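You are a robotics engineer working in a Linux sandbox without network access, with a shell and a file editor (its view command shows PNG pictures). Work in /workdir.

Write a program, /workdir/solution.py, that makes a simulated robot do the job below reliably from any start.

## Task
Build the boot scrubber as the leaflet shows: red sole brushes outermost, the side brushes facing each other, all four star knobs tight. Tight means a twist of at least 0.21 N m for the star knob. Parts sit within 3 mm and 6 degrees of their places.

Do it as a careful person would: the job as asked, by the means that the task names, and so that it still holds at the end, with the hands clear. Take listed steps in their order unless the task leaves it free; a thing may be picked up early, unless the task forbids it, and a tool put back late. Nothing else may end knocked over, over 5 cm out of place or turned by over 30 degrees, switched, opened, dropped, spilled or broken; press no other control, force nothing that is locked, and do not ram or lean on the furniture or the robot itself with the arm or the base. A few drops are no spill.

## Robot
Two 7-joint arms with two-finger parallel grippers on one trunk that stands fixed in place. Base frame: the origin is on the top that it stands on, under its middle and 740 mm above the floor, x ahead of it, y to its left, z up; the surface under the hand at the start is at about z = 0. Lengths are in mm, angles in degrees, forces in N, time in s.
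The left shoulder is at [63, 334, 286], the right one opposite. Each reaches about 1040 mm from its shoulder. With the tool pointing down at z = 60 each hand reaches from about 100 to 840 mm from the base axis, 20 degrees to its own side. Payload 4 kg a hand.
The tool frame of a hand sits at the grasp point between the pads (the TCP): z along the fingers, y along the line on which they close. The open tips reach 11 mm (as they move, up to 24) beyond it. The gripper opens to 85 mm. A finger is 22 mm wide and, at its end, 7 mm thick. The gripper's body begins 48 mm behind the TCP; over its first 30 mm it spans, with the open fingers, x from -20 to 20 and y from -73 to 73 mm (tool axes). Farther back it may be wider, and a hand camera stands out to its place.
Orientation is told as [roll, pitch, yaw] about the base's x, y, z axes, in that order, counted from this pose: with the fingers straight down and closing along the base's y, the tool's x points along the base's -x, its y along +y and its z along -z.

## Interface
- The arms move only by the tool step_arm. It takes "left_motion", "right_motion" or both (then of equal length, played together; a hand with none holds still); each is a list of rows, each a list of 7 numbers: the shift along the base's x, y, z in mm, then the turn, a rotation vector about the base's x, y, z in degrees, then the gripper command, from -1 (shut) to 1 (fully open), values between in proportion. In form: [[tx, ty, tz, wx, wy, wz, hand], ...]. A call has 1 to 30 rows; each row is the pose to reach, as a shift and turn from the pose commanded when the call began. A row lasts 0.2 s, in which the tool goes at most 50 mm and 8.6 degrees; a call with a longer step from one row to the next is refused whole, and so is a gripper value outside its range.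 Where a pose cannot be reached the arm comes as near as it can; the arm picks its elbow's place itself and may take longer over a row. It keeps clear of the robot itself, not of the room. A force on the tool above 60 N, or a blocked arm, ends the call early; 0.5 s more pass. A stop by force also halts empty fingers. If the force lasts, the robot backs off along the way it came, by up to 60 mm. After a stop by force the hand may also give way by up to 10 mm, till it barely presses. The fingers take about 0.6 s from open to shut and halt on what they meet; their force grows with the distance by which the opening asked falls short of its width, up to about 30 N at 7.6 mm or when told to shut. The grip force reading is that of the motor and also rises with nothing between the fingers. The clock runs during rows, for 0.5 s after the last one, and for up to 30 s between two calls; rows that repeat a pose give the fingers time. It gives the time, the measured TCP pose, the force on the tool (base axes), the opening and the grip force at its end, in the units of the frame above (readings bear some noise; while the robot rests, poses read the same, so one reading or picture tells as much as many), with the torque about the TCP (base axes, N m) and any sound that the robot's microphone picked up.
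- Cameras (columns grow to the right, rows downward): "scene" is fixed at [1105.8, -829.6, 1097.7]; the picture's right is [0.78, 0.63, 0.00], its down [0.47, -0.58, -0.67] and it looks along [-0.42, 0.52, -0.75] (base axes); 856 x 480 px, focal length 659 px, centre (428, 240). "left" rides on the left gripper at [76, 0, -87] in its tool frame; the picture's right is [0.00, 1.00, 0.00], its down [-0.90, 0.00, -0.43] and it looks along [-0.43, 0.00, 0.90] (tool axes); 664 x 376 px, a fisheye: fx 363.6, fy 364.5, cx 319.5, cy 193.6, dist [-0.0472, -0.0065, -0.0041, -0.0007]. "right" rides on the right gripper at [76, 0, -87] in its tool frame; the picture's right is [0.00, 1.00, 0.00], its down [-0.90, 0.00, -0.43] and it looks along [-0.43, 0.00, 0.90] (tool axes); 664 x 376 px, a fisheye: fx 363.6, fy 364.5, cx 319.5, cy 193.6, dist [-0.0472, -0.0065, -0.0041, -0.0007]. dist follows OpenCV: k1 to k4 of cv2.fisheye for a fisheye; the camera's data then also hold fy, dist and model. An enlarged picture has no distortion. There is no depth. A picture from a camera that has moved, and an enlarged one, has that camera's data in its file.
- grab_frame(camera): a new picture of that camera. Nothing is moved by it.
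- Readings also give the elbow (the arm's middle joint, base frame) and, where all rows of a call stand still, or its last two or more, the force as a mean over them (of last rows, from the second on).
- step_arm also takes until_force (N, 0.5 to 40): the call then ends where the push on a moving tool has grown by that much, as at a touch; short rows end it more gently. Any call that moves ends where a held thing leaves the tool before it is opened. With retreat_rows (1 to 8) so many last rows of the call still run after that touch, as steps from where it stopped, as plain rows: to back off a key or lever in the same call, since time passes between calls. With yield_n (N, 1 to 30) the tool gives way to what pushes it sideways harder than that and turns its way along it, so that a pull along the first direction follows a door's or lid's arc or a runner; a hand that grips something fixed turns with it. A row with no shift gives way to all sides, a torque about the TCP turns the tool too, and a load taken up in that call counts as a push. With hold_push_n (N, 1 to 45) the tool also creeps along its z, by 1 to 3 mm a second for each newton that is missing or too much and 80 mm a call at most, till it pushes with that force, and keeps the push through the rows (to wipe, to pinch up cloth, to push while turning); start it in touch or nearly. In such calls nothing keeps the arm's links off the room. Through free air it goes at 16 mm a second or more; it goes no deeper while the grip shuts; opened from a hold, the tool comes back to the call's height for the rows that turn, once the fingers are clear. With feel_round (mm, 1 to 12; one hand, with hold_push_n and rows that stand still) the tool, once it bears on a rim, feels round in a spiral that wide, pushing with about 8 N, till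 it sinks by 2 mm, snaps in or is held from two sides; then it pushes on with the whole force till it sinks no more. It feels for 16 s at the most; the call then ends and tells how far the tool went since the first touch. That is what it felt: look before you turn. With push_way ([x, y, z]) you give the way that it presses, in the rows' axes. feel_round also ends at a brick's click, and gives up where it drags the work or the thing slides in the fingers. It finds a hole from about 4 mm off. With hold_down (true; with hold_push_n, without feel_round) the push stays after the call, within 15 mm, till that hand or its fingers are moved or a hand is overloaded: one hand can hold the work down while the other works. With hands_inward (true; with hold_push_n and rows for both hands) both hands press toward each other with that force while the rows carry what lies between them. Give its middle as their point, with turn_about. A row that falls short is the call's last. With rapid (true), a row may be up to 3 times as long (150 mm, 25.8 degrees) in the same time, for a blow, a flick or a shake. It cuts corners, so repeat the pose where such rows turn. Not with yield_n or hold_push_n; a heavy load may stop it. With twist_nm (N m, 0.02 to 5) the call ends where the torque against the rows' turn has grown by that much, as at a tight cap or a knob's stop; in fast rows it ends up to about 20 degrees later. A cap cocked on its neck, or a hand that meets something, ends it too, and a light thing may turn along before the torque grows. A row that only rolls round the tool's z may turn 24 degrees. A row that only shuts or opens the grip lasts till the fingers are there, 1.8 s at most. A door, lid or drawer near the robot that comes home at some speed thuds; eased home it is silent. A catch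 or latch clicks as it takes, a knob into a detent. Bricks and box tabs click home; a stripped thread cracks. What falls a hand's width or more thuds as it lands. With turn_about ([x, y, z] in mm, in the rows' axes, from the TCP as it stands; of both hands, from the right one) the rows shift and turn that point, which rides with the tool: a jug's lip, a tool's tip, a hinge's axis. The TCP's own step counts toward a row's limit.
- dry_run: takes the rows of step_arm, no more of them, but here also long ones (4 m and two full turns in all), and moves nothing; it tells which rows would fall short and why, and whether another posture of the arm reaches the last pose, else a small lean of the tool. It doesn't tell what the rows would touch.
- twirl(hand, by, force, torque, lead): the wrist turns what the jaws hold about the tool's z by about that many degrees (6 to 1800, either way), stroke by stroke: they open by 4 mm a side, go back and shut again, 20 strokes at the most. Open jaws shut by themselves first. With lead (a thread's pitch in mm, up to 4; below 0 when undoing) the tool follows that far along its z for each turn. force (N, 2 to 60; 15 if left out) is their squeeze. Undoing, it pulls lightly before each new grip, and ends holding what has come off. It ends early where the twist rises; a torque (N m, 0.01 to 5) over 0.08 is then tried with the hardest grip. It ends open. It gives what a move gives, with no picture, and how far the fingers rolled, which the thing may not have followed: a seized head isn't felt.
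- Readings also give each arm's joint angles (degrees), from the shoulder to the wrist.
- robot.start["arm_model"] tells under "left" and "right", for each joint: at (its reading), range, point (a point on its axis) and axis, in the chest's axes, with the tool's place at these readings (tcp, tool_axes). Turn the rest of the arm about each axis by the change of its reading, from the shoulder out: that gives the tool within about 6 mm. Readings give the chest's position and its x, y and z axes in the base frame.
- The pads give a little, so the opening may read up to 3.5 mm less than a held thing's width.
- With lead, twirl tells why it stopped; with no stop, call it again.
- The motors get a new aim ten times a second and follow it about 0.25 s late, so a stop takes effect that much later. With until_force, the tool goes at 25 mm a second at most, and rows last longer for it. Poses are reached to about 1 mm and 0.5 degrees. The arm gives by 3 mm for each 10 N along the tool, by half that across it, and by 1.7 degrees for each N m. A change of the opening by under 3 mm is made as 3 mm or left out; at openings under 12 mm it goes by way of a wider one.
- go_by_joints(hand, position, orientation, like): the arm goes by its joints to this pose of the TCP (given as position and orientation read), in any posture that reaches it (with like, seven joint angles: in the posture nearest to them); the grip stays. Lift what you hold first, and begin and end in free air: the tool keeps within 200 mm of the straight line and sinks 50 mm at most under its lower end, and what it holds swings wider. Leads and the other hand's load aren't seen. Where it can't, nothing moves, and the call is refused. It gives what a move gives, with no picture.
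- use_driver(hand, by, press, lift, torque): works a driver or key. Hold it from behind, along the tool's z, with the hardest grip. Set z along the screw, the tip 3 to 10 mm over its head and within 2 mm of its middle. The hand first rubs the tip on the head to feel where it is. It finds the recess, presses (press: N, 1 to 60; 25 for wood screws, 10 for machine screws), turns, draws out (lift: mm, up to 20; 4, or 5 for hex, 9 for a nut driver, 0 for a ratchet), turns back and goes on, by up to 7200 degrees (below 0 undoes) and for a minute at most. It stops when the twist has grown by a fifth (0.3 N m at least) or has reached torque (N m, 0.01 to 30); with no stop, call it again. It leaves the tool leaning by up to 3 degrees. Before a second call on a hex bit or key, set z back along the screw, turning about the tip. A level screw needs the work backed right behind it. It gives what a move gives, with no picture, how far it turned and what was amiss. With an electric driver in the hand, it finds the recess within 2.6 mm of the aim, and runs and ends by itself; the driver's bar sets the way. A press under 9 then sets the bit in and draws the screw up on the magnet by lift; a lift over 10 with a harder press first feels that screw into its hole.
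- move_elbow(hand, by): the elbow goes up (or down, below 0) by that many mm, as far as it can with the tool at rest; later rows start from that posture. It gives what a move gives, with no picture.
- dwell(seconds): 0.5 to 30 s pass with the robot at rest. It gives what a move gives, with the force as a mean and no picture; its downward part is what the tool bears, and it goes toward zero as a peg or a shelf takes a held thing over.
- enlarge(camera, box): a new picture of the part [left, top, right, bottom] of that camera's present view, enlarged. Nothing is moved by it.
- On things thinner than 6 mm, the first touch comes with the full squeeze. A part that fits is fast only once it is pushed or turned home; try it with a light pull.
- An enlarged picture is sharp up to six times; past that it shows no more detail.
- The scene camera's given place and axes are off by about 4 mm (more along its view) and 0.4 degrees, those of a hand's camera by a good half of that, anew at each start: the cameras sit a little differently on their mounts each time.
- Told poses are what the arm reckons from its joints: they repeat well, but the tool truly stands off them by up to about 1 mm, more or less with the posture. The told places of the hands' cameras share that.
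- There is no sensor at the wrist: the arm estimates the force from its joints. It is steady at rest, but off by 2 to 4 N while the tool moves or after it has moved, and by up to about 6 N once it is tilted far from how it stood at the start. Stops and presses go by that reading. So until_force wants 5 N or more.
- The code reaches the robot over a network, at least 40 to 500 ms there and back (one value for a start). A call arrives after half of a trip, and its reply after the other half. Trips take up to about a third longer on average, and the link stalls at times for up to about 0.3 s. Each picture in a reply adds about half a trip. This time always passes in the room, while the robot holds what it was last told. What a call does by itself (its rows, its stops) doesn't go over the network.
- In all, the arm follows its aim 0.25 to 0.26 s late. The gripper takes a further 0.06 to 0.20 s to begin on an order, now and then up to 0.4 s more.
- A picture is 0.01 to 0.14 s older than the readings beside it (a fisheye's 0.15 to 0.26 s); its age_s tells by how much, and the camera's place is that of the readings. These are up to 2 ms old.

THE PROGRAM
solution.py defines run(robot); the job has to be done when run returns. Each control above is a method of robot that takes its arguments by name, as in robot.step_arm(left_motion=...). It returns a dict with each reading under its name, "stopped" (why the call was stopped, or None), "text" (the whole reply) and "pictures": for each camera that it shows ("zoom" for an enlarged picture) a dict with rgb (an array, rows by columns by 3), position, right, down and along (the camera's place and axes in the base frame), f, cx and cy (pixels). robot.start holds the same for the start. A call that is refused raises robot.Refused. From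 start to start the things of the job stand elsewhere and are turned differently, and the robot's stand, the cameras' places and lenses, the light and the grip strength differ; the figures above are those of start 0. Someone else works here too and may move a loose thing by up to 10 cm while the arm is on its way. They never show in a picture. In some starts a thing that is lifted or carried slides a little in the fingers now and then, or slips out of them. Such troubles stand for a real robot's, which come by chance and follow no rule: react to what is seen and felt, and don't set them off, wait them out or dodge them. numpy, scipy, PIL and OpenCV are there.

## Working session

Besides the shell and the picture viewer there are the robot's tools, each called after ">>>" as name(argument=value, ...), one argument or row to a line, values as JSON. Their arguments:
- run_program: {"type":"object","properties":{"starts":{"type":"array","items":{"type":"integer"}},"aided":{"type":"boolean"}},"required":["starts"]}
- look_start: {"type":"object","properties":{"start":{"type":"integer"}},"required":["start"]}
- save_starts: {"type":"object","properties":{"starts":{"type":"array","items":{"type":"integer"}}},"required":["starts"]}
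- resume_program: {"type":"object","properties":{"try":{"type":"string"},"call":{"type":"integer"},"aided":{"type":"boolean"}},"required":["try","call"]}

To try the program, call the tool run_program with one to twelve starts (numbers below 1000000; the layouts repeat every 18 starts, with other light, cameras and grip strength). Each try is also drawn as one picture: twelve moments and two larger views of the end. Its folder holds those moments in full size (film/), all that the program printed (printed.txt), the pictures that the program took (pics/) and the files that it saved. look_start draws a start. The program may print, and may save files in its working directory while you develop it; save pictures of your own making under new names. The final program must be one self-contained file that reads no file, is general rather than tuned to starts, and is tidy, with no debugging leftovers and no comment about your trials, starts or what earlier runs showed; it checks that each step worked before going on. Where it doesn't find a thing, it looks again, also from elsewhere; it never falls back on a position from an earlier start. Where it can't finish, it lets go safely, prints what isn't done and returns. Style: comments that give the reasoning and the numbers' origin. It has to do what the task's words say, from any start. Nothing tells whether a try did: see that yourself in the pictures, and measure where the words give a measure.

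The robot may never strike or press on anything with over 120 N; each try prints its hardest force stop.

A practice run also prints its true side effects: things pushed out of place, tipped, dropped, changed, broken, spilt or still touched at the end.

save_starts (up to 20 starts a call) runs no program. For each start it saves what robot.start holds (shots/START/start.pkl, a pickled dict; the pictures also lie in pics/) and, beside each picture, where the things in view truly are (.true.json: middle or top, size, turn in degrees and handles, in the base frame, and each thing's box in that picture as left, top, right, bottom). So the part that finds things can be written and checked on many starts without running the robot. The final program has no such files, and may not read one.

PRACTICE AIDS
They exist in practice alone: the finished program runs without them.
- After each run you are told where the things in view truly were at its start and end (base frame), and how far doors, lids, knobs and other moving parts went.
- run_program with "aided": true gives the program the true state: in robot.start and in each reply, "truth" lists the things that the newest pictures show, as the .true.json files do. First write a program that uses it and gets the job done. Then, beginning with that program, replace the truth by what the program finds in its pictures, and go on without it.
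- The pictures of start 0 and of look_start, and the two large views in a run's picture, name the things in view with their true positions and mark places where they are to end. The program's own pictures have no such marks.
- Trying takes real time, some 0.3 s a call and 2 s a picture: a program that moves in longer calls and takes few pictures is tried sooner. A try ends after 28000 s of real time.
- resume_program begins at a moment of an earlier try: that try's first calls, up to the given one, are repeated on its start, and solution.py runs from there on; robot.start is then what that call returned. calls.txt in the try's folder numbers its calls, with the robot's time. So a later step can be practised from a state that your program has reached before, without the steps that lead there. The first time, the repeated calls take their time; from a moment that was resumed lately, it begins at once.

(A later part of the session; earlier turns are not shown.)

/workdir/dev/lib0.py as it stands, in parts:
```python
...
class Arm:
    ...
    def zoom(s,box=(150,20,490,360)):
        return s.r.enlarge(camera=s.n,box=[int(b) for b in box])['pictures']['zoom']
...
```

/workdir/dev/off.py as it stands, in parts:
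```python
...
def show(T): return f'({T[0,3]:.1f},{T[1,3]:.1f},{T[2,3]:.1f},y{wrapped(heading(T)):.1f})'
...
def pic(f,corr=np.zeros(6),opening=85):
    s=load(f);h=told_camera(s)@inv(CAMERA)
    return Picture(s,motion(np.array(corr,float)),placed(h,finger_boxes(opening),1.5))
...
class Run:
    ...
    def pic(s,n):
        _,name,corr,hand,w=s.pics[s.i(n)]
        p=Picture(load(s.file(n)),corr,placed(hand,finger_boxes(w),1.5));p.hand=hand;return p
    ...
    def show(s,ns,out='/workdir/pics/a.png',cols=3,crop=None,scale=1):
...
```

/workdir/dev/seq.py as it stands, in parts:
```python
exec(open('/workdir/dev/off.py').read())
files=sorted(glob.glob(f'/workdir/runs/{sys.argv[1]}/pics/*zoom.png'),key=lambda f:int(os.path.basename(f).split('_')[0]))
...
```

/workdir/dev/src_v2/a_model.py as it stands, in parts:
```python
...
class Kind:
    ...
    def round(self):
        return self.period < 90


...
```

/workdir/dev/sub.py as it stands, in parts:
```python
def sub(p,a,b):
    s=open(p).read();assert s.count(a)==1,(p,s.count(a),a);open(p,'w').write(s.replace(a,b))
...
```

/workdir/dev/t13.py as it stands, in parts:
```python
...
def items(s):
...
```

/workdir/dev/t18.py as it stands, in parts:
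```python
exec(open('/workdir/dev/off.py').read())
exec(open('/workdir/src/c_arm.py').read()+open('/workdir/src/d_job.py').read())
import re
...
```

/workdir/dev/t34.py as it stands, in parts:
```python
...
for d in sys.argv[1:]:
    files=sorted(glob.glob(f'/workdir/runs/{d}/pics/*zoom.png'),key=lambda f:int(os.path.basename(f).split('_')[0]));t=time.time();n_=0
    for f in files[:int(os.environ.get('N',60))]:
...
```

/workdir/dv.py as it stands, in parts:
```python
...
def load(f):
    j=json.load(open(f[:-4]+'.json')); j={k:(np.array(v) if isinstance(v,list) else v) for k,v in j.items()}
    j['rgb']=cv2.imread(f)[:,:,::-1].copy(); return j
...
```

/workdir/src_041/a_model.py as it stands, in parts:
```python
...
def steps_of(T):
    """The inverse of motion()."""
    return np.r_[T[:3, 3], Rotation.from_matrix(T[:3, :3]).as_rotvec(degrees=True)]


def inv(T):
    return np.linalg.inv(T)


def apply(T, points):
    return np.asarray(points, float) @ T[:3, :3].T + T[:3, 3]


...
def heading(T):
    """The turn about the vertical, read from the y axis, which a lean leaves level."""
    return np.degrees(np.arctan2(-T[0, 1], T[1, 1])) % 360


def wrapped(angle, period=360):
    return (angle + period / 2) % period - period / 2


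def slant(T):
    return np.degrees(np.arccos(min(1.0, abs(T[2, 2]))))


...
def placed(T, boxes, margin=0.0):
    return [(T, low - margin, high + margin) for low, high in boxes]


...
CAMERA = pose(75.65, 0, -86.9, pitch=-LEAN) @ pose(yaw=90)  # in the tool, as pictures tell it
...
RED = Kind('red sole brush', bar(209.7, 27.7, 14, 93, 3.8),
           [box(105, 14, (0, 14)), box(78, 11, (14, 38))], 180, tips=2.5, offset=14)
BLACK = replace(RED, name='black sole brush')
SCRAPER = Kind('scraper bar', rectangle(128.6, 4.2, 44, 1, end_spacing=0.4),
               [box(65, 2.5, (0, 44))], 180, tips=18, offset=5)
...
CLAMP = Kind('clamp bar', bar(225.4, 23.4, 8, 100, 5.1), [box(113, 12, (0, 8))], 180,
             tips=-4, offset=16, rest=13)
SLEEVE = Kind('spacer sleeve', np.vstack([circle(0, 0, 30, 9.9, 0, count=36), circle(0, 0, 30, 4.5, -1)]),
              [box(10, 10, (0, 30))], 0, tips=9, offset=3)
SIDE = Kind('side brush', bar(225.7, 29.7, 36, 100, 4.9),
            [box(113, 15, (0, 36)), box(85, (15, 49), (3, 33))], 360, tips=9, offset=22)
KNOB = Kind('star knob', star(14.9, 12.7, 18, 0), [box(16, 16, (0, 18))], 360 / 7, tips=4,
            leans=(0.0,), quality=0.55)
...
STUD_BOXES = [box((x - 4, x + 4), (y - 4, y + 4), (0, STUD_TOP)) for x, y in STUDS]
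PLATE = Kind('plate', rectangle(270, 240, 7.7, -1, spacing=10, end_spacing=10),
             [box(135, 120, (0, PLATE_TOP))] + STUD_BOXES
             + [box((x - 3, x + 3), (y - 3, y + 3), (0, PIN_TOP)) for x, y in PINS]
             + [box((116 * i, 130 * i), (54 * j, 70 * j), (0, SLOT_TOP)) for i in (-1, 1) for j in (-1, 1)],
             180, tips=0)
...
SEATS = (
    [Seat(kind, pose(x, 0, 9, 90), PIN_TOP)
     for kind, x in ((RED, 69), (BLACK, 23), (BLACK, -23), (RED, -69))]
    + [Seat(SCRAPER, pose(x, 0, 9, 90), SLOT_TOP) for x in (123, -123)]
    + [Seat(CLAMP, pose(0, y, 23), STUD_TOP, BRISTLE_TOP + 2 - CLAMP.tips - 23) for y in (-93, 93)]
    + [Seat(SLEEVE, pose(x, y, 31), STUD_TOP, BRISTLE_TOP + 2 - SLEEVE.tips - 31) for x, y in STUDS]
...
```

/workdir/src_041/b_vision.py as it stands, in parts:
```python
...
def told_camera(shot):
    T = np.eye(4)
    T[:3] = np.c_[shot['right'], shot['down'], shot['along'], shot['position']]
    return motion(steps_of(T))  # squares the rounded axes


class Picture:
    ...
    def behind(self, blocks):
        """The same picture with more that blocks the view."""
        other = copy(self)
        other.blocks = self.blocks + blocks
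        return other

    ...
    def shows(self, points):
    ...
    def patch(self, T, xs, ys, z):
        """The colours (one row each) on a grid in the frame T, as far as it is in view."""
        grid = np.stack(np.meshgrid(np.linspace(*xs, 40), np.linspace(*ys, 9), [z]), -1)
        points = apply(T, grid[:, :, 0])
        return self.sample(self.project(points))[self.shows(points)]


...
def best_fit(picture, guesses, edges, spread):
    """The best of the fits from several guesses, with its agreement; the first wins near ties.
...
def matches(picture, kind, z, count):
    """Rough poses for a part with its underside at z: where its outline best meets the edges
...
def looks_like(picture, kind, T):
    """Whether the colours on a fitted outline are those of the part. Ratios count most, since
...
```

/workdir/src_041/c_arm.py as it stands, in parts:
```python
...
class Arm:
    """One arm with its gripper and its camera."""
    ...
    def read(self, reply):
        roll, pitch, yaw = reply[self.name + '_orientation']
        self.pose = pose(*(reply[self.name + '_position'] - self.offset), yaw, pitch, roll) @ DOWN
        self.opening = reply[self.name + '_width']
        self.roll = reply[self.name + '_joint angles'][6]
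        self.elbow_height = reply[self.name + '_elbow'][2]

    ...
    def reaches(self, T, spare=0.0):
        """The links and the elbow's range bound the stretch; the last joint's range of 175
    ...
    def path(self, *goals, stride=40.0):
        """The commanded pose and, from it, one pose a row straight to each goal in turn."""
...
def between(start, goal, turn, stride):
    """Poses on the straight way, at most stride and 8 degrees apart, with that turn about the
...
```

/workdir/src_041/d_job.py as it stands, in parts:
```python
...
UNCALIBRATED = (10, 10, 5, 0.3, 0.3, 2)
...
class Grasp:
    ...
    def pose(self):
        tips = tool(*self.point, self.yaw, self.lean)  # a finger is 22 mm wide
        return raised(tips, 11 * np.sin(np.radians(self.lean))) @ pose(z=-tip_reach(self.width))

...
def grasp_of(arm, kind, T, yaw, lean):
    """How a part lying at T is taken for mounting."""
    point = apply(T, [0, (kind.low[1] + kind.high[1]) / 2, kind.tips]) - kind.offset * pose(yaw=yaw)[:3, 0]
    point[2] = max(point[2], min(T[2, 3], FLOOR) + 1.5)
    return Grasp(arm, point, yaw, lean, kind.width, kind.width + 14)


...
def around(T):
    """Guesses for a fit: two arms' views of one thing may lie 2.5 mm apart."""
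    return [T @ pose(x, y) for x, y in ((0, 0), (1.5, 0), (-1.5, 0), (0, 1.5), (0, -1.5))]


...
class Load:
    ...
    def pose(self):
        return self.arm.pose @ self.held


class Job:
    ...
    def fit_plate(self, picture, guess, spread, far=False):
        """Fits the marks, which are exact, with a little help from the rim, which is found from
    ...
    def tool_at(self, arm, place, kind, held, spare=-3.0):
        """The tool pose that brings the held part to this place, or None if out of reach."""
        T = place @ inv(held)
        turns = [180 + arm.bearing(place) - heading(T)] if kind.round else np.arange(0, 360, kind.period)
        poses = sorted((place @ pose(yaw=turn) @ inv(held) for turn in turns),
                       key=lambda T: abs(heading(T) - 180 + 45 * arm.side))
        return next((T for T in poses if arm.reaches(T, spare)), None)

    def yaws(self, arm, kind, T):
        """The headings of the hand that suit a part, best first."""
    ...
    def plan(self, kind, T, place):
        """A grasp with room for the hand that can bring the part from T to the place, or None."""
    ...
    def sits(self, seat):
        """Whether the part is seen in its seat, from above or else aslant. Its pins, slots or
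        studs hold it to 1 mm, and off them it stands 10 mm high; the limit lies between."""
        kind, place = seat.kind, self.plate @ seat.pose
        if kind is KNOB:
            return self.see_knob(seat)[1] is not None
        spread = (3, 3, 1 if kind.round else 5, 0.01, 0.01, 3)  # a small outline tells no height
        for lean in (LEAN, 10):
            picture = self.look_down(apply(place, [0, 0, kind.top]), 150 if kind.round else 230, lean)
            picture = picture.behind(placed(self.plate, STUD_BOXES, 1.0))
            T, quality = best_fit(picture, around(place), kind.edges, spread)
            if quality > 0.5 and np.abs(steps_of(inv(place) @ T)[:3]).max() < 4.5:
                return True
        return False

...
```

View /workdir/pics/a.png

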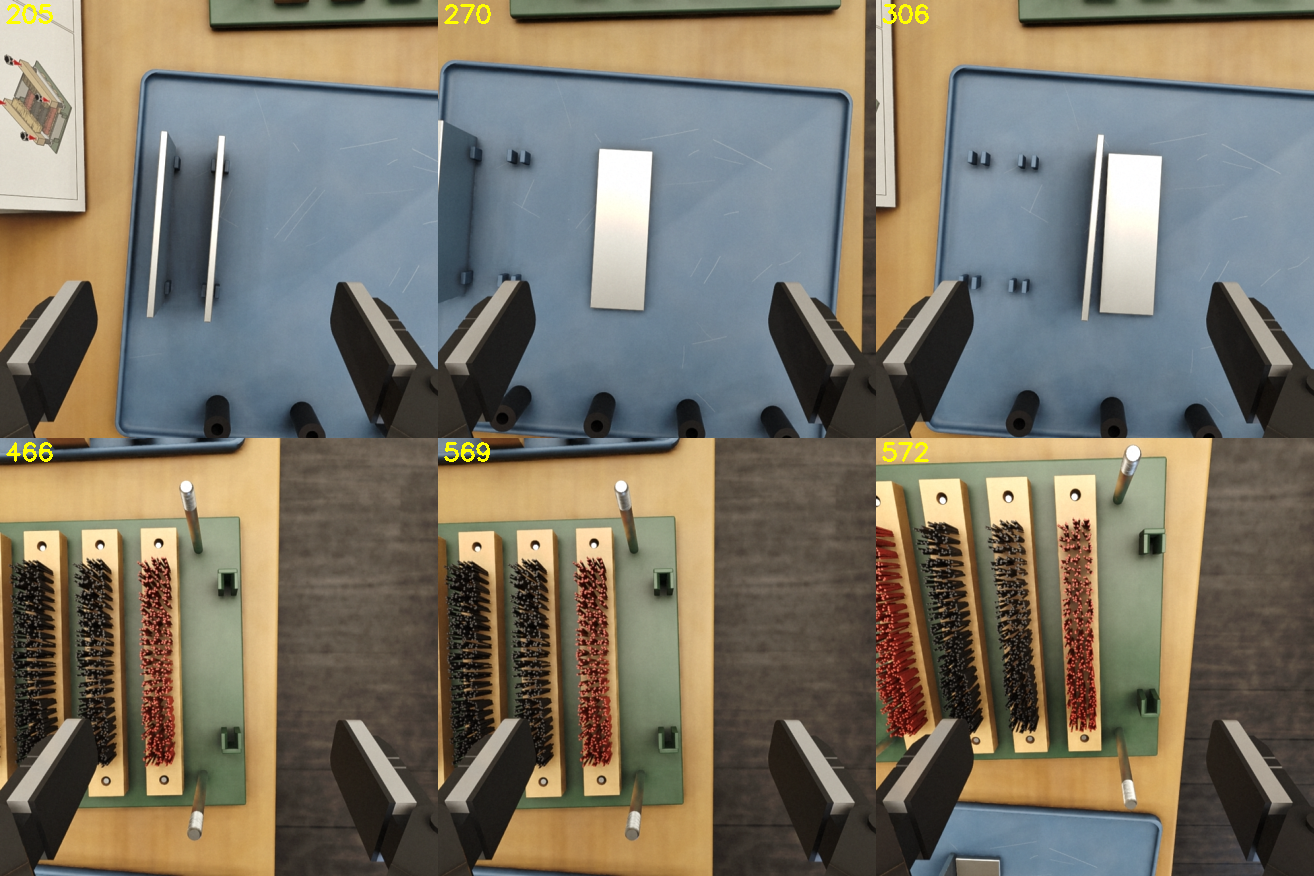

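```bash
cd /workdir && cat > dev/t35.py <<'E'
exec(open('/workdir/dev/off.py').read())
exec(open('/workdir/src/c_arm.py').read()+open('/workdir/src/d_job.py').read())
def plate_of(files):
    for f in files[:3]:
        p=pic(f)
        for T in matches(p,PLATE,0.,3):
            T=pose(*T[:2,3],0,wrapped(heading(T),180));j.done=[]
            T,m,r=j.fit_plate(p,T,UNCALIBRATED,True)
            if m>0.45: return pose(*T[:2,3],0,heading(T))
j=Job.__new__(Job)
for d in sys.argv[1:]:
    files=sorted(glob.glob(f'/workdir/runs/{d}/pics/*zoom.png'),key=lambda f:int(os.path.basename(f).split('_')[0]))
    P=plate_of(files);out=[];lastw=None
    for f in files[25:150]:
        n=int(os.path.basename(f).split('_')[0])
        j_=json.load(open(f.replace('.png','.json')))
        cam=told_camera(j_) if 'right' in j_ else told_camera(load(f))
        aim=apply(cam,[0,0,230]);q=apply(inv(P),aim)
        h=cam@inv(CAMERA)
        if not(abs(q[2]-53)<8 and abs(q[1])<25 and 75<abs(q[0])<130 and (abs(slant(h)-25.5)<1.5 or abs(slant(h)-10)<1.5)): continue
        p=pic(f);j.done=list(SEATS[:4])
        Pl,m,r=j.fit_plate(p,P,(10,10,5,.3,.3,2),True)
        place=Pl@SEATS[4 if q[0]>0 else 5].pose
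        p=p.behind(placed(Pl,STUD_BOXES,1.))
        T,qu=best_fit(p,around(place),SCRAPER.edges,(3,3,5,.01,.01,3))
        col=lambda ys:np.median(p.patch(T,(-39,39),ys,44),0)+1
        c=col((-1.5,1.5));be=max(col((5,9))[2],col((-9,-5))[2])
        print(d[-3:],n,'far' if q[0]>0 else 'near','l%d'%round(slant(h)),'q%.2f'%qu,'off%.1f'%np.abs(steps_of(inv(place)@T)[:3]).max(),bool(looks_like(p,SCRAPER,T)),'r/b %.2f beside %.2f'%(c[0]/c[2],be/c[2]),flush=True)
E
export OMP_NUM_THREADS=1; (python3 dev/t35.py $(ls runs | grep -E "^027|^029") > /tmp/s1.txt 2>&1 &); timeout 550 python3 dev/t35.py $(ls runs | grep ^041) > /tmp/s2.txt 2>&1; sleep 30; cat /tmp/s1.txt /tmp/s2.txt | sort -k5 | awk '{printf "%s | ", $0; if (NR%2==0) print ""}' | sed 's/beside/bs/g; s/r\/b //g'
```

```text
113 379 near l10 q0.09 off3.3 False 1.07 bs 0.99 | 124 283 near l10 q0.10 off1.3 False 1.16 bs 1.01 | 
113 326 near l10 q0.11 off1.8 False 1.07 bs 1.00 | 115 652 near l10 q0.11 off2.6 False 1.16 bs 0.99 | 
115 321 near l10 q0.11 off4.1 False 1.16 bs 0.99 | 115 388 near l10 q0.12 off3.4 False 1.16 bs 0.98 | 
115 717 near l10 q0.12 off4.1 False 1.16 bs 1.01 | 115 455 near l10 q0.14 off4.1 False 1.16 bs 0.97 | 
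115 521 near l10 q0.15 off2.0 False 1.17 bs 0.98 | 115 225 far l10 q0.18 off2.2 False 1.15 bs 0.96 | 
115 714 near l26 q0.18 off3.0 False 1.17 bs 0.98 | 107 287 near l25 q0.19 off1.8 False 1.15 bs 0.98 | 
123 317 near l10 q0.19 off2.5 False 1.19 bs 1.00 | 113 376 near l26 q0.19 off3.4 False 1.08 bs 0.99 | 
115 783 near l10 q0.20 off3.8 False 1.17 bs 0.98 | 123 273 near l10 q0.21 off2.6 False 1.20 bs 0.98 | 
115 385 near l25 q0.21 off3.2 False 1.17 bs 1.00 | 123 270 near l26 q0.21 off3.5 False 1.17 bs 0.99 | 
107 290 near l10 q0.21 off3.8 False 1.13 bs 1.00 | 128 613 near l10 q0.21 off3.9 False 1.13 bs 1.00 | 
102 321 near l10 q0.21 off4.3 False 1.08 bs 1.00 | 102 272 near l25 q0.22 off3.2 False 1.08 bs 0.99 | 
128 466 far l26 q0.22 off3.5 False 1.12 bs 1.01 | 123 314 near l26 q0.22 off3.6 False 1.17 bs 0.99 | 
128 569 far l26 q0.22 off3.7 False 1.12 bs 1.00 | 115 221 far l26 q0.23 off3.2 False 1.11 bs 0.99 | 
115 587 near l10 q0.23 off4.2 False 1.16 bs 0.99 | 102 275 near l10 q0.23 off4.4 False 1.08 bs 0.98 | 
128 610 near l25 q0.24 off1.2 False 1.11 bs 0.99 | 124 280 near l25 q0.24 off4.2 False 1.17 bs 0.98 | 
115 452 near l26 q0.25 off3.0 False 1.17 bs 1.01 | 115 318 near l25 q0.27 off3.1 False 1.17 bs 0.98 | 
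102 318 near l25 q0.28 off4.4 False 1.08 bs 0.99 | 115 649 near l26 q0.28 off4.6 False 1.17 bs 1.01 | 
115 780 near l26 q0.29 off4.5 False 1.17 bs 1.01 | 115 518 near l26 q0.30 off4.4 False 1.17 bs 1.00 | 
113 323 near l26 q0.30 off4.6 False 1.09 bs 1.03 | 115 584 near l25 q0.30 off4.6 False 1.17 bs 1.01 | 
128 469 far l10 q0.48 off3.6 False 1.13 bs 0.97 | 128 572 far l10 q0.53 off3.6 False 1.13 bs 0.97 | 
131 316 near l25 q0.97 off1.2 True 1.00 bs 0.31 | 117 258 near l25 q0.99 off0.3 True 0.99 bs 0.35 | 
134 272 near l26 q1.00 off0.1 True 0.94 bs 0.32 | 105 234 far l26 q1.00 off0.2 True 0.99 bs 0.32 | 
131 279 far l26 q1.00 off0.2 True 0.99 bs 0.35 | 126 230 far l26 q1.00 off0.2 True 0.99 bs 0.36 | 
112 311 near l26 q1.00 off0.2 True 1.00 bs 0.38 | 119 300 far l26 q1.00 off0.2 True 1.11 bs 0.31 | 
111 313 near l26 q1.00 off0.2 True 1.14 bs 0.28 | 133 231 far l26 q1.00 off0.3 True 0.96 bs 0.35 | 
114 234 far l25 q1.00 off0.3 True 0.96 bs 0.41 | 108 243 far l26 q1.00 off0.3 True 0.99 bs 0.39 | 
125 231 far l26 q1.00 off0.3 True 1.00 bs 0.35 | 118 253 far l26 q1.00 off0.3 True 1.01 bs 0.35 | 
103 235 far l25 q1.00 off0.3 True 1.01 bs 0.36 | 135 240 far l26 q1.00 off0.3 True 1.02 bs 0.32 | 
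122 359 near l26 q1.00 off0.3 True 1.03 bs 0.27 | 122 322 far l26 q1.00 off0.3 True 1.04 bs 0.29 | 
114 268 near l26 q1.00 off0.3 True 1.04 bs 0.31 | 101 314 near l25 q1.00 off0.3 True 1.11 bs 0.26 | 
104 278 far l25 q1.00 off0.3 True 1.11 bs 0.31 | 101 277 far l26 q1.00 off0.3 True 1.12 bs 0.31 | 
109 231 far l25 q1.00 off0.4 True 0.97 bs 0.33 | 100 234 far l25 q1.00 off0.4 True 0.97 bs 0.43 | 
121 231 far l26 q1.00 off0.4 True 0.99 bs 0.36 | 103 265 near l25 q1.00 off0.4 True 1.00 bs 0.37 | 
106 254 far l26 q1.00 off0.4 True 1.01 bs 0.30 | 102 232 far l26 q1.00 off0.4 True 1.02 bs 0.41 | 
127 234 far l26 q1.00 off0.4 True 1.03 bs 0.35 | 113 279 far l26 q1.00 off0.4 True 1.06 bs 0.30 | 
129 286 far l25 q1.00 off0.4 True 1.07 bs 0.34 | 110 271 near l26 q1.00 off0.5 True 0.99 bs 0.38 | 
123 232 far l26 q1.00 off0.5 True 1.00 bs 0.31 | 102 353 near l25 q1.00 off0.5 True 1.02 bs 0.38 | 
100 262 near l26 q1.00 off0.6 True 0.97 bs 0.43 | 120 232 far l26 q1.00 off0.6 True 0.98 bs 0.33 | 
126 259 near l26 q1.00 off0.6 True 0.98 bs 0.35 | 116 242 far l26 q1.00 off0.6 True 1.00 bs 0.36 | 
107 244 far l26 q1.00 off0.6 True 1.01 bs 0.40 | 127 262 near l26 q1.00 off0.6 True 1.02 bs 0.34 | 
132 268 near l26 q1.00 off0.6 True 1.03 bs 0.29 | 132 236 far l25 q1.00 off0.6 True 1.03 bs 0.36 | 
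129 324 near l25 q1.00 off0.6 True 1.08 bs 0.30 | 133 263 near l26 q1.00 off0.6 True 1.09 bs 0.27 | 
119 336 near l26 q1.00 off0.6 True 1.10 bs 0.26 | 115 256 far l26 q1.00 off0.7 True 0.99 bs 0.30 | 
116 270 near l25 q1.00 off0.7 True 0.99 bs 0.34 | 121 260 near l26 q1.00 off0.7 True 0.99 bs 0.34 | 
130 272 near l26 q1.00 off0.8 True 0.98 bs 0.34 | 110 241 far l25 q1.00 off0.8 True 0.99 bs 0.38 | 
124 235 far l26 q1.00 off0.8 True 0.99 bs 0.39 | 117 230 far l25 q1.00 off0.8 True 1.00 bs 0.35 | 
125 259 near l25 q1.00 off0.8 True 1.00 bs 0.35 | 120 262 near l25 q1.00 off0.8 True 1.01 bs 0.35 | 
113 418 near l25 q1.00 off0.8 True 1.05 bs 0.26 | 104 316 near l25 q1.00 off0.8 True 1.09 bs 0.26 | 
109 260 near l26 q1.00 off0.9 True 0.97 bs 0.32 | 105 262 near l25 q1.00 off0.9 True 1.01 bs 0.34 | 
123 349 near l26 q1.00 off0.9 True 1.02 bs 0.33 | 106 288 near l25 q1.00 off0.9 True 1.03 bs 0.23 | 
130 238 far l25 q1.00 off0.9 True 1.12 bs 0.32 | 135 268 near l25 q1.00 off1.1 True 1.03 bs 0.30 | 
124 324 near l25 q1.00 off1.1 True 1.13 bs 0.27 | 108 271 near l26 q1.00 off1.2 True 0.99 bs 0.37 | 
134 243 far l26 q1.00 off1.6 True 0.94 bs 0.33 | 107 330 near l25 q1.00 off1.8 True 1.02 bs 0.31 | 
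112 278 far l25 q1.00 off2.4 True 1.11 bs 0.34 | 118 282 near l26 q1.00 off2.9 True 0.99 bs 0.33 | 
111 276 far l26 q1.00 off3.4 True 1.15 bs 0.34 | 
```

```bash
cd /workdir && cat > dev/t36.py <<'E'
exec(open('/workdir/dev/off.py').read())
exec(open('/workdir/src/c_arm.py').read()+open('/workdir/src/d_job.py').read())
def plate_of(files):
    for f in files[:3]:
        p=pic(f)
        for T in matches(p,PLATE,0.,3):
            T=pose(*T[:2,3],0,wrapped(heading(T),180));j.done=[]
            T,m,r=j.fit_plate(p,T,UNCALIBRATED,True)
            if m>0.45: return pose(*T[:2,3],0,heading(T))
j=Job.__new__(Job)
def test(p,Pl,seat):
    kind=seat.kind;place=Pl@seat.pose
    T,qu=best_fit(p.behind(placed(Pl,STUD_BOXES,1.)),around(place),kind.edges,(3,3,1 if kind.round else 5,.01,.01,3))
    return '%.2f %.1f %d'%(qu,np.abs(steps_of(inv(place)@T)[:3]).max(),bool(looks_like(p,kind,T)))
for d in sys.argv[1:]:
    files=sorted(glob.glob(f'/workdir/runs/{d}/pics/*zoom.png'),key=lambda f:int(os.path.basename(f).split('_')[0]))
    P=plate_of(files);last={}
    for f in files[15:]:
        j_=json.load(open(f.replace('.png','.json')))
        cam=told_camera(j_) if 'right' in j_ else told_camera(load(f));h=cam@inv(CAMERA)
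        if abs(slant(h)-25.5)>1.5 or abs(wrapped(heading(h)-90,180))>1: continue
        for k,s in enumerate(SEATS[:14]):
            q=apply(inv(P@s.pose),apply(cam,[0,0,150 if s.kind.round else 230]))-[0,0,s.kind.top]
            if np.abs(q).max()<11: last[k]=f
    for k,f in sorted(last.items()):
        p=pic(f);j.done=list(SEATS[:k+1])
        Pl,m,r=j.fit_plate(p,P,(10,10,5,.3,.3,2),True)
        if m<.45: continue
        print(d[-3:],os.path.basename(f)[:-9],'FULL',SEATS[k].kind.name.split()[-2],k,test(p,Pl,SEATS[k]),flush=True)
        for e in {0:[1,2],1:[2,3],2:[3],3:[6,7],5:[6,7],6:[7,8,9,10,11],7:[8,9,10,11,12,13],8:[9],10:[11],12:[13]}.get(k,[]):
            if p.shows(apply(Pl@SEATS[e].pose,SEATS[e].kind.edges[:,:3])).mean()>.5:
                print(d[-3:],os.path.basename(f)[:-9],'EMPTY',SEATS[e].kind.name.split()[-2],e,test(p,Pl,SEATS[e]),flush=True)
E
export OMP_NUM_THREADS=1; (python3 dev/t36.py $(ls runs | grep -E "^027|^029_start11[2-7]") > /tmp/s1.txt 2>&1 &); timeout 560 python3 dev/t36.py $(ls runs | grep -E "^041|^029_start1(1[89]|2)") > /tmp/s2.txt 2>&1; sleep 15; cat > /tmp/sum.py <<'E'
import numpy as np,collections
R=collections.defaultdict(list)
for l in open('/tmp/s1.txt').readlines()+open('/tmp/s2.txt').readlines():
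    a=l.split()
    if len(a)!=8: print(l);continue
    R[a[3],a[2]].append((float(a[5]),float(a[6]),int(a[7]),a[0],a[1],a[4]))
for k,v in sorted(R.items()):
    v.sort();q=[x[0] for x in v]
    print(k,len(v),'q',np.percentile(q,[0,5,50,95,100]).round(2),'colour ok',sum(x[2] for x in v), (v[:3] if k[1]=='FULL' else v[-3:]))
E
python3 /tmp/sum.py
```

```text
('clamp', 'EMPTY') 108 q [0.   0.   0.06 0.18 0.29] colour ok 18 [(0.2, 3.4, 0, '107', '330', '6'), (0.2, 3.4, 0, '115', '202', '6'), (0.29, 3.7, 0, '129', '324', '6')]
('clamp', 'FULL') 67 q [0.98 0.99 1.   1.   1.  ] colour ok 67 [(0.98, 0.3, 1, '100', '363', '7'), (0.98, 0.3, 1, '122', '442', '7'), (0.98, 2.3, 1, '107', '413', '7')]
('scraper', 'FULL') 72 q [0.22 0.98 1.   1.   1.  ] colour ok 69 [(0.22, 1.9, 0, '128', '1765', '5'), (0.22, 3.3, 0, '115', '846', '5'), (0.22, 3.7, 0, '128', '569', '4')]
('side', 'EMPTY') 33 q [0.12 0.18 0.31 0.39 0.45] colour ok 0 [(0.39, 6.8, 0, '122', '442', '13'), (0.4, 9.1, 0, '107', '413', '13'), (0.45, 7.3, 0, '106', '371', '13')]
('side', 'FULL') 68 q [0.9  0.97 1.   1.   1.  ] colour ok 68 [(0.9, 4.6, 1, '111', '652', '13'), (0.91, 0.9, 1, '116', '553', '13'), (0.95, 3.8, 1, '112', '597', '13')]
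('sole', 'EMPTY') 180 q [0.   0.03 0.05 0.13 0.15] colour ok 0 [(0.14, 5.2, 0, '108', '186', '3'), (0.15, 4.9, 0, '127', '118', '1'), (0.15, 5.1, 0, '101', '202', '3')]
('sole', 'FULL') 144 q [0.92 0.94 0.97 1.   1.  ] colour ok 144 [(0.92, 0.7, 1, '119', '165', '1'), (0.92, 0.8, 1, '106', '197', '2'), (0.92, 0.8, 1, '119', '225', '2')]
('spacer', 'EMPTY') 134 q [0.12 0.13 0.21 0.28 0.33] colour ok 134 [(0.3, 0.5, 1, '108', '352', '8'), (0.31, 2.2, 1, '118', '363', '9'), (0.33, 0.8, 1, '111', '396', '9')]
('spacer', 'FULL') 128 q [0.77 0.82 0.94 1.   1.  ] colour ok 128 [(0.77, 0.6, 1, '101', '498', '10'), (0.78, 0.7, 1, '111', '497', '10'), (0.78, 0.9, 1, '129', '543', '11')]
```

```bash
cd /workdir && cat dev/el.py | head -40; cat dev/x_elbow.py | head -30; python3 - <<'E'
import json,glob
f=glob.glob('/workdir/shots/2/pics/*scene*.true.json')[0]
print(open(f).read()[:900]); print(sorted(int(x.split('/')[-1]) for x in glob.glob('/workdir/shots/*')))
E
```

```text
import sys,re,glob,numpy as np
# least clearance of the upper arm to the leaflet's top edge (worst-case place), elbow moves, leaning
for d in sorted(glob.glob('runs/'+sys.argv[1]+'*')):
    best=[];n=0;L=open(d+'/log.txt').read()
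    for l in L.split('\n'):
        m=re.match(r'\s+(\d+) (\w+) ([lr]) t .* el \[([^\]]*)\] sl (-?\d+)',l)
        if not m: continue
        n+=m[2]=='move_';s=1 if m[3]=='l' else -1;e=np.array(eval(m[4]));S=np.array([62,332*s,286.])
        pts=S+np.linspace(0,1,40)[:,None]*(e-S);q=np.clip(pts,[140,-280,0],[250,280,255])
        best.append((round(np.linalg.norm(pts-q,axis=1).min()),int(m[1]),m[3],round(e[2]),int(m[5])))
    print(d[5:],'elbow moves',n,'leant',L.count('leant'),'refused',L.count('REFUSED'),sorted(best)[:3])

def run(robot):
    robot.start.setdefault('pictures',{})
    robot.start['pictures']['left']=robot.grab_frame(camera='left')['pictures']['left']
    a=Arm(robot,'left'); c=a.call
    def call(control,aim=None,**k):
        r=c(control,aim,**k)
        print(control[:6],r['clock'],np.round(a.pose[:3,3],1),round(heading(a.pose),1),r['left_elbow'],[round(q) for q in r['left_joint angles']],[l for l in r['text'].split('\n') if 'leant' in l or ('elbow' in l and '_elbow' not in l)] or '',r['stopped'] or '')
        return r
    a.call=call
    a.call('dwell',seconds=0.5)
    for yaw in (120,150,180,210,240,268): a.move(tool(500,285,162,yaw,LEAN),rest=0)
    a.call('move_elbow',a.aim,hand='left',by=400)
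    a.move(rest=10)
    a.move(tool(497,281,86,268,LEAN),rest=2)
    a.move(tool(497,281,66,268,LEAN),stride=2,until_force=10)
    a.move(tool(497,281,162,268,LEAN),rest=0)
    a.move(tool(508,-25,188,180,LEAN),rest=2)
    a.call('move_elbow',a.aim,hand='left',by=400)
    a.move(tool(500,285,162,90,LEAN),rest=2)
    a.call('move_elbow',a.aim,hand='left',by=400)
    for yaw in (180,268):
        a.move(tool(500,285,162,yaw,LEAN),rest=0)
        a.call('move_elbow',a.aim,hand='left',by=400)
    a.move(tool(390,285,162,268,LEAN),rest=0)
    a.move(tool(390,285,86,268,LEAN),rest=0)
    a.call('move_elbow',a.aim,hand='left',by=400)
    a.park()
    a.call('move_elbow',a.aim,hand='left',by=400)
{"time_s": 0.0, "things": [{"name": "scrubber plate", "centre": [615.0, -12.0, 53.0], "size": [240.0, 270.0, 105.0], "yaw": 92.0, "tilt": 0, "foot_top_z": [0.0, 105.0], "box": [362, 141, 512, 276]}, {"name": "red sole brush", "centre": [662.0, -310.0, 24.0], "size": [210.0, 28.0, 38.0], "yaw": 86.0, "tilt": 0, "foot_top_z": [5.0, 43.0], "box": [378, 291, 440, 396]}, {"name": "black sole brush", "centre": [720.0, -314.0, 24.0], "size": [210.0, 28.0, 38.0], "yaw": 86.0, "tilt": 0, "foot_top_z": [5.0, 43.0], "box": [408, 301, 468, 410]}, {"name": "black sole brush", "centre": [546.0, -302.0, 24.0], "size": [210.0, 28.0, 38.0], "yaw": 86.0, "tilt": 0, "foot_top_z": [5.0, 43.0], "box": [321, 270, 387, 370]}, {"name": "red sole brush", "centre": [604.0, -306.0, 24.0], "size": [210.0, 28.0, 38.0], "yaw": 86.0, "tilt": 0, "foot_top_z": [5.0, 43.0], "box": [349, 280, 413, 383]}, {"name": "scraper
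[0, 1, 2, 3, 4, 5, 6, 7, 8, 9, 10, 11, 12, 13, 14, 15, 16, 17]
```

```bash
cd /workdir && python3 - <<'E'
exec(open('/workdir/dev/sub.py').read())
sub(D,'''            picture = picture.behind(placed(self.plate, STUD_BOXES, 1.0))
            T, quality = best_fit(picture, around(place), kind.edges, spread)
            if quality > 0.5 and np.abs(steps_of(inv(place) @ T)[:3]).max() < 4.5:
                return True
''','''            T, quality = best_fit(picture.behind(studs), around(place), kind.edges, spread)
            off = np.abs(steps_of(inv(place) @ T)[:3]).max()
            if quality > 0.62 and off < 4.5 and looks_like(picture, kind, T):
                return True
''')
sub(D,'''  # a small outline tells no height
''','''  # a small outline tells no height
        studs = placed(self.plate, STUD_BOXES, 1.0)
''')
sub(D,'''        studs hold it to 1 mm, and off them it stands 10 mm high; the limit lies between."""
''','''        studs hold it to 1 mm, and off them it stands 10 mm high; the limit lies between. The
        edges round an empty seat may match half of the outline, but not the colours."""
''')
E
cat > dev/t37.py <<'E'
exec(open('/workdir/dev/off.py').read())
exec(open('/workdir/src/c_arm.py').read()+open('/workdir/src/d_job.py').read())
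def mkarm(n):
    a=Arm.__new__(Arm);a.name=n;a.side=1 if n=='left' else -1;a.shoulder=np.array([60.,330.*a.side,286.]);return a
def layout(i):
    t=json.load(open(glob.glob(f'/workdir/shots/{i}/pics/*scene*.true.json')[0]))['things']
    j=Job.__new__(Job);j.arms=[mkarm('right'),mkarm('left')];j.seen=defaultdict(list);j.done=[];j.vacated=[];j.berth=None
    parts=defaultdict(list)
    for x in t:
        c=x['centre']
        if 'plate' in x['name']: j.plate=pose(c[0],c[1],0,wrapped(x['yaw']-90,180));continue
        k={k.name:k for k in (RED,BLACK,SCRAPER,CLAMP,SLEEVE,SIDE,KNOB)}[x['name']]
        T=pose(c[0],c[1],k.rest,x['yaw'])
        if k is SIDE: T=T@pose(0,-17)
        parts[k].append(T)
        if k is KNOB: parts[k]+=[T@pose(0,70*m) for m in (1,2,3)]
    return j,parts
def margin(j,kind,T,place):
    best=(-99,None)
    for arm,lean in product(j.arms,kind.leans):
        for yaw in j.yaws(arm,kind,T):
            g=grasp_of(arm,kind,T,yaw,lean)
            for sp in (12,8,6,4,2,0,-2,-4,-6):
                if sp<=best[0]: break
                if j.tool_at(arm,place,kind,inv(g.pose)@T,sp) is not None and arm.reaches(g.pose,sp): best=(sp,f'{arm.name[0]}{lean:.0f}');break
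    return best
if __name__=='__main__':
  for i in range(18):
    j,parts=layout(i);out=[]
    for k,s in enumerate(SEATS):
        ms=[margin(j,s.kind,T,j.plate@s.pose) for T in parts[s.kind]]
        if min(m[0] for m in ms)<8:
            gs=[j.plan(s.kind,T,j.plate@s.pose) for T in parts[s.kind]]
            out.append(f'#{k}:'+','.join(f'{m[0]}{m[1]}'+('>-' if g is None else f'>{g.arm.name[0]}{g.lean:.0f}') for m,g in zip(ms,gs)))
    print(i,show(j.plate),' '.join(out))
E
time python3 dev/t37.py
```

```text
0 (537.0,-67.0,0.0,y1.0) #16:-99None>-,-99None>-,-99None>-,-99None>-
1 (496.0,-4.0,0.0,y2.0) 
2 (615.0,-12.0,0.0,y2.0) #4:0l33>l33,0l33>l33 #14:2l0>l0,2l0>l0,2l0>l0,2l0>l0 #16:-99None>-,-99None>-,-99None>-,-99None>-
3 (570.0,40.0,0.0,y1.0) #16:-99None>-,-99None>-,-99None>-,-99None>-
4 (491.0,-10.0,0.0,y5.0) 
5 (458.0,45.0,0.0,y0.0) 
6 (465.0,-6.0,0.0,y-4.0) 
7 (516.0,-10.0,0.0,y-6.0) #16:-4l0>-,-4l0>-,-4l0>-,-4l0>-
8 (513.0,-13.0,0.0,y-2.0) #16:-4l0>-,-4l0>-,-4l0>-,-4l0>-
9 (466.0,-17.0,0.0,y-2.0) 
10 (511.0,-23.0,0.0,y1.0) #16:-99None>-,-99None>-,-99None>-,-99None>-
11 (513.0,34.0,0.0,y2.0) 
12 (524.0,-17.0,0.0,y0.0) #16:-99None>-,-99None>-,-99None>-,-99None>-
13 (570.0,-53.0,0.0,y-1.0) #16:-99None>-,-99None>-,-99None>-,-99None>-
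14 (504.0,50.0,0.0,y-1.0) 
15 (559.0,-12.0,0.0,y-2.0) #16:-99None>-,-99None>-,-99None>-,-99None>-
16 (513.0,-9.0,0.0,y-5.0) #16:-2l0>-,-2l0>-,-2l0>-,-2l0>-
17 (576.0,-8.0,0.0,y-4.0) #16:-99None>-,-99None>-,-99None>-,-99None>-
real	0m8.003s
user	0m7.988s
sys	0m0.058s
```

```bash
cd /workdir && md5sum solution.py keep/solution_041.py && wc -l src/*.py && diff -r src src_041; cat build.sh; cat dev/t37.py
```

```text
c53afe35afaf343f55b7784816dbb5d5  solution.py
c53afe35afaf343f55b7784816dbb5d5  keep/solution_041.py
  256 src/a_model.py
  264 src/b_vision.py
  197 src/c_arm.py
  734 src/d_job.py
 1451 total
diff -r src/d_job.py src_041/d_job.py
640,641c640
<         studs hold it to 1 mm, and off them it stands 10 mm high; the limit lies between. The
<         edges round an empty seat may match half of the outline, but not the colours."""
---
>         studs hold it to 1 mm, and off them it stands 10 mm high; the limit lies between."""
646d644
<         studs = placed(self.plate, STUD_BOXES, 1.0)
649,651c647,649
<             T, quality = best_fit(picture.behind(studs), around(place), kind.edges, spread)
<             off = np.abs(steps_of(inv(place) @ T)[:3]).max()
<             if quality > 0.62 and off < 4.5 and looks_like(picture, kind, T):
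---
>             picture = picture.behind(placed(self.plate, STUD_BOXES, 1.0))
>             T, quality = best_fit(picture, around(place), kind.edges, spread)
>             if quality > 0.5 and np.abs(steps_of(inv(place) @ T)[:3]).max() < 4.5:
#!/bin/sh
# usage: build.sh [extra dev files]
cd /workdir && cat src/*.py "$@" > solution.py && python3 -c "import solution" && rm -rf __pycache__ && wc -l solution.py
exec(open('/workdir/dev/off.py').read())
exec(open('/workdir/src/c_arm.py').read()+open('/workdir/src/d_job.py').read())
def mkarm(n):
    a=Arm.__new__(Arm);a.name=n;a.side=1 if n=='left' else -1;a.shoulder=np.array([60.,330.*a.side,286.]);return a
def layout(i):
    t=json.load(open(glob.glob(f'/workdir/shots/{i}/pics/*scene*.true.json')[0]))['things']
    j=Job.__new__(Job);j.arms=[mkarm('right'),mkarm('left')];j.seen=defaultdict(list);j.done=[];j.vacated=[];j.berth=None
    parts=defaultdict(list)
    for x in t:
        c=x['centre']
        if 'plate' in x['name']: j.plate=pose(c[0],c[1],0,wrapped(x['yaw']-90,180));continue
        k={k.name:k for k in (RED,BLACK,SCRAPER,CLAMP,SLEEVE,SIDE,KNOB)}[x['name']]
        T=pose(c[0],c[1],k.rest,x['yaw'])
        if k is SIDE: T=T@pose(0,-17)
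        parts[k].append(T)
        if k is KNOB: parts[k]+=[T@pose(0,70*m) for m in (1,2,3)]
    return j,parts
def margin(j,kind,T,place):
    best=(-99,None)
    for arm,lean in product(j.arms,kind.leans):
        for yaw in j.yaws(arm,kind,T):
            g=grasp_of(arm,kind,T,yaw,lean)
            for sp in (12,8,6,4,2,0,-2,-4,-6):
                if sp<=best[0]: break
                if j.tool_at(arm,place,kind,inv(g.pose)@T,sp) is not None and arm.reaches(g.pose,sp): best=(sp,f'{arm.name[0]}{lean:.0f}');break
    return best
if __name__=='__main__':
  for i in range(18):
    j,parts=layout(i);out=[]
    for k,s in enumerate(SEATS):
        ms=[margin(j,s.kind,T,j.plate@s.pose) for T in parts[s.kind]]
        if min(m[0] for m in ms)<8:
            gs=[j.plan(s.kind,T,j.plate@s.pose) for T in parts[s.kind]]
            out.append(f'#{k}:'+','.join(f'{m[0]}{m[1]}'+('>-' if g is None else f'>{g.arm.name[0]}{g.lean:.0f}') for m,g in zip(ms,gs)))
    print(i,show(j.plate),' '.join(out))
```

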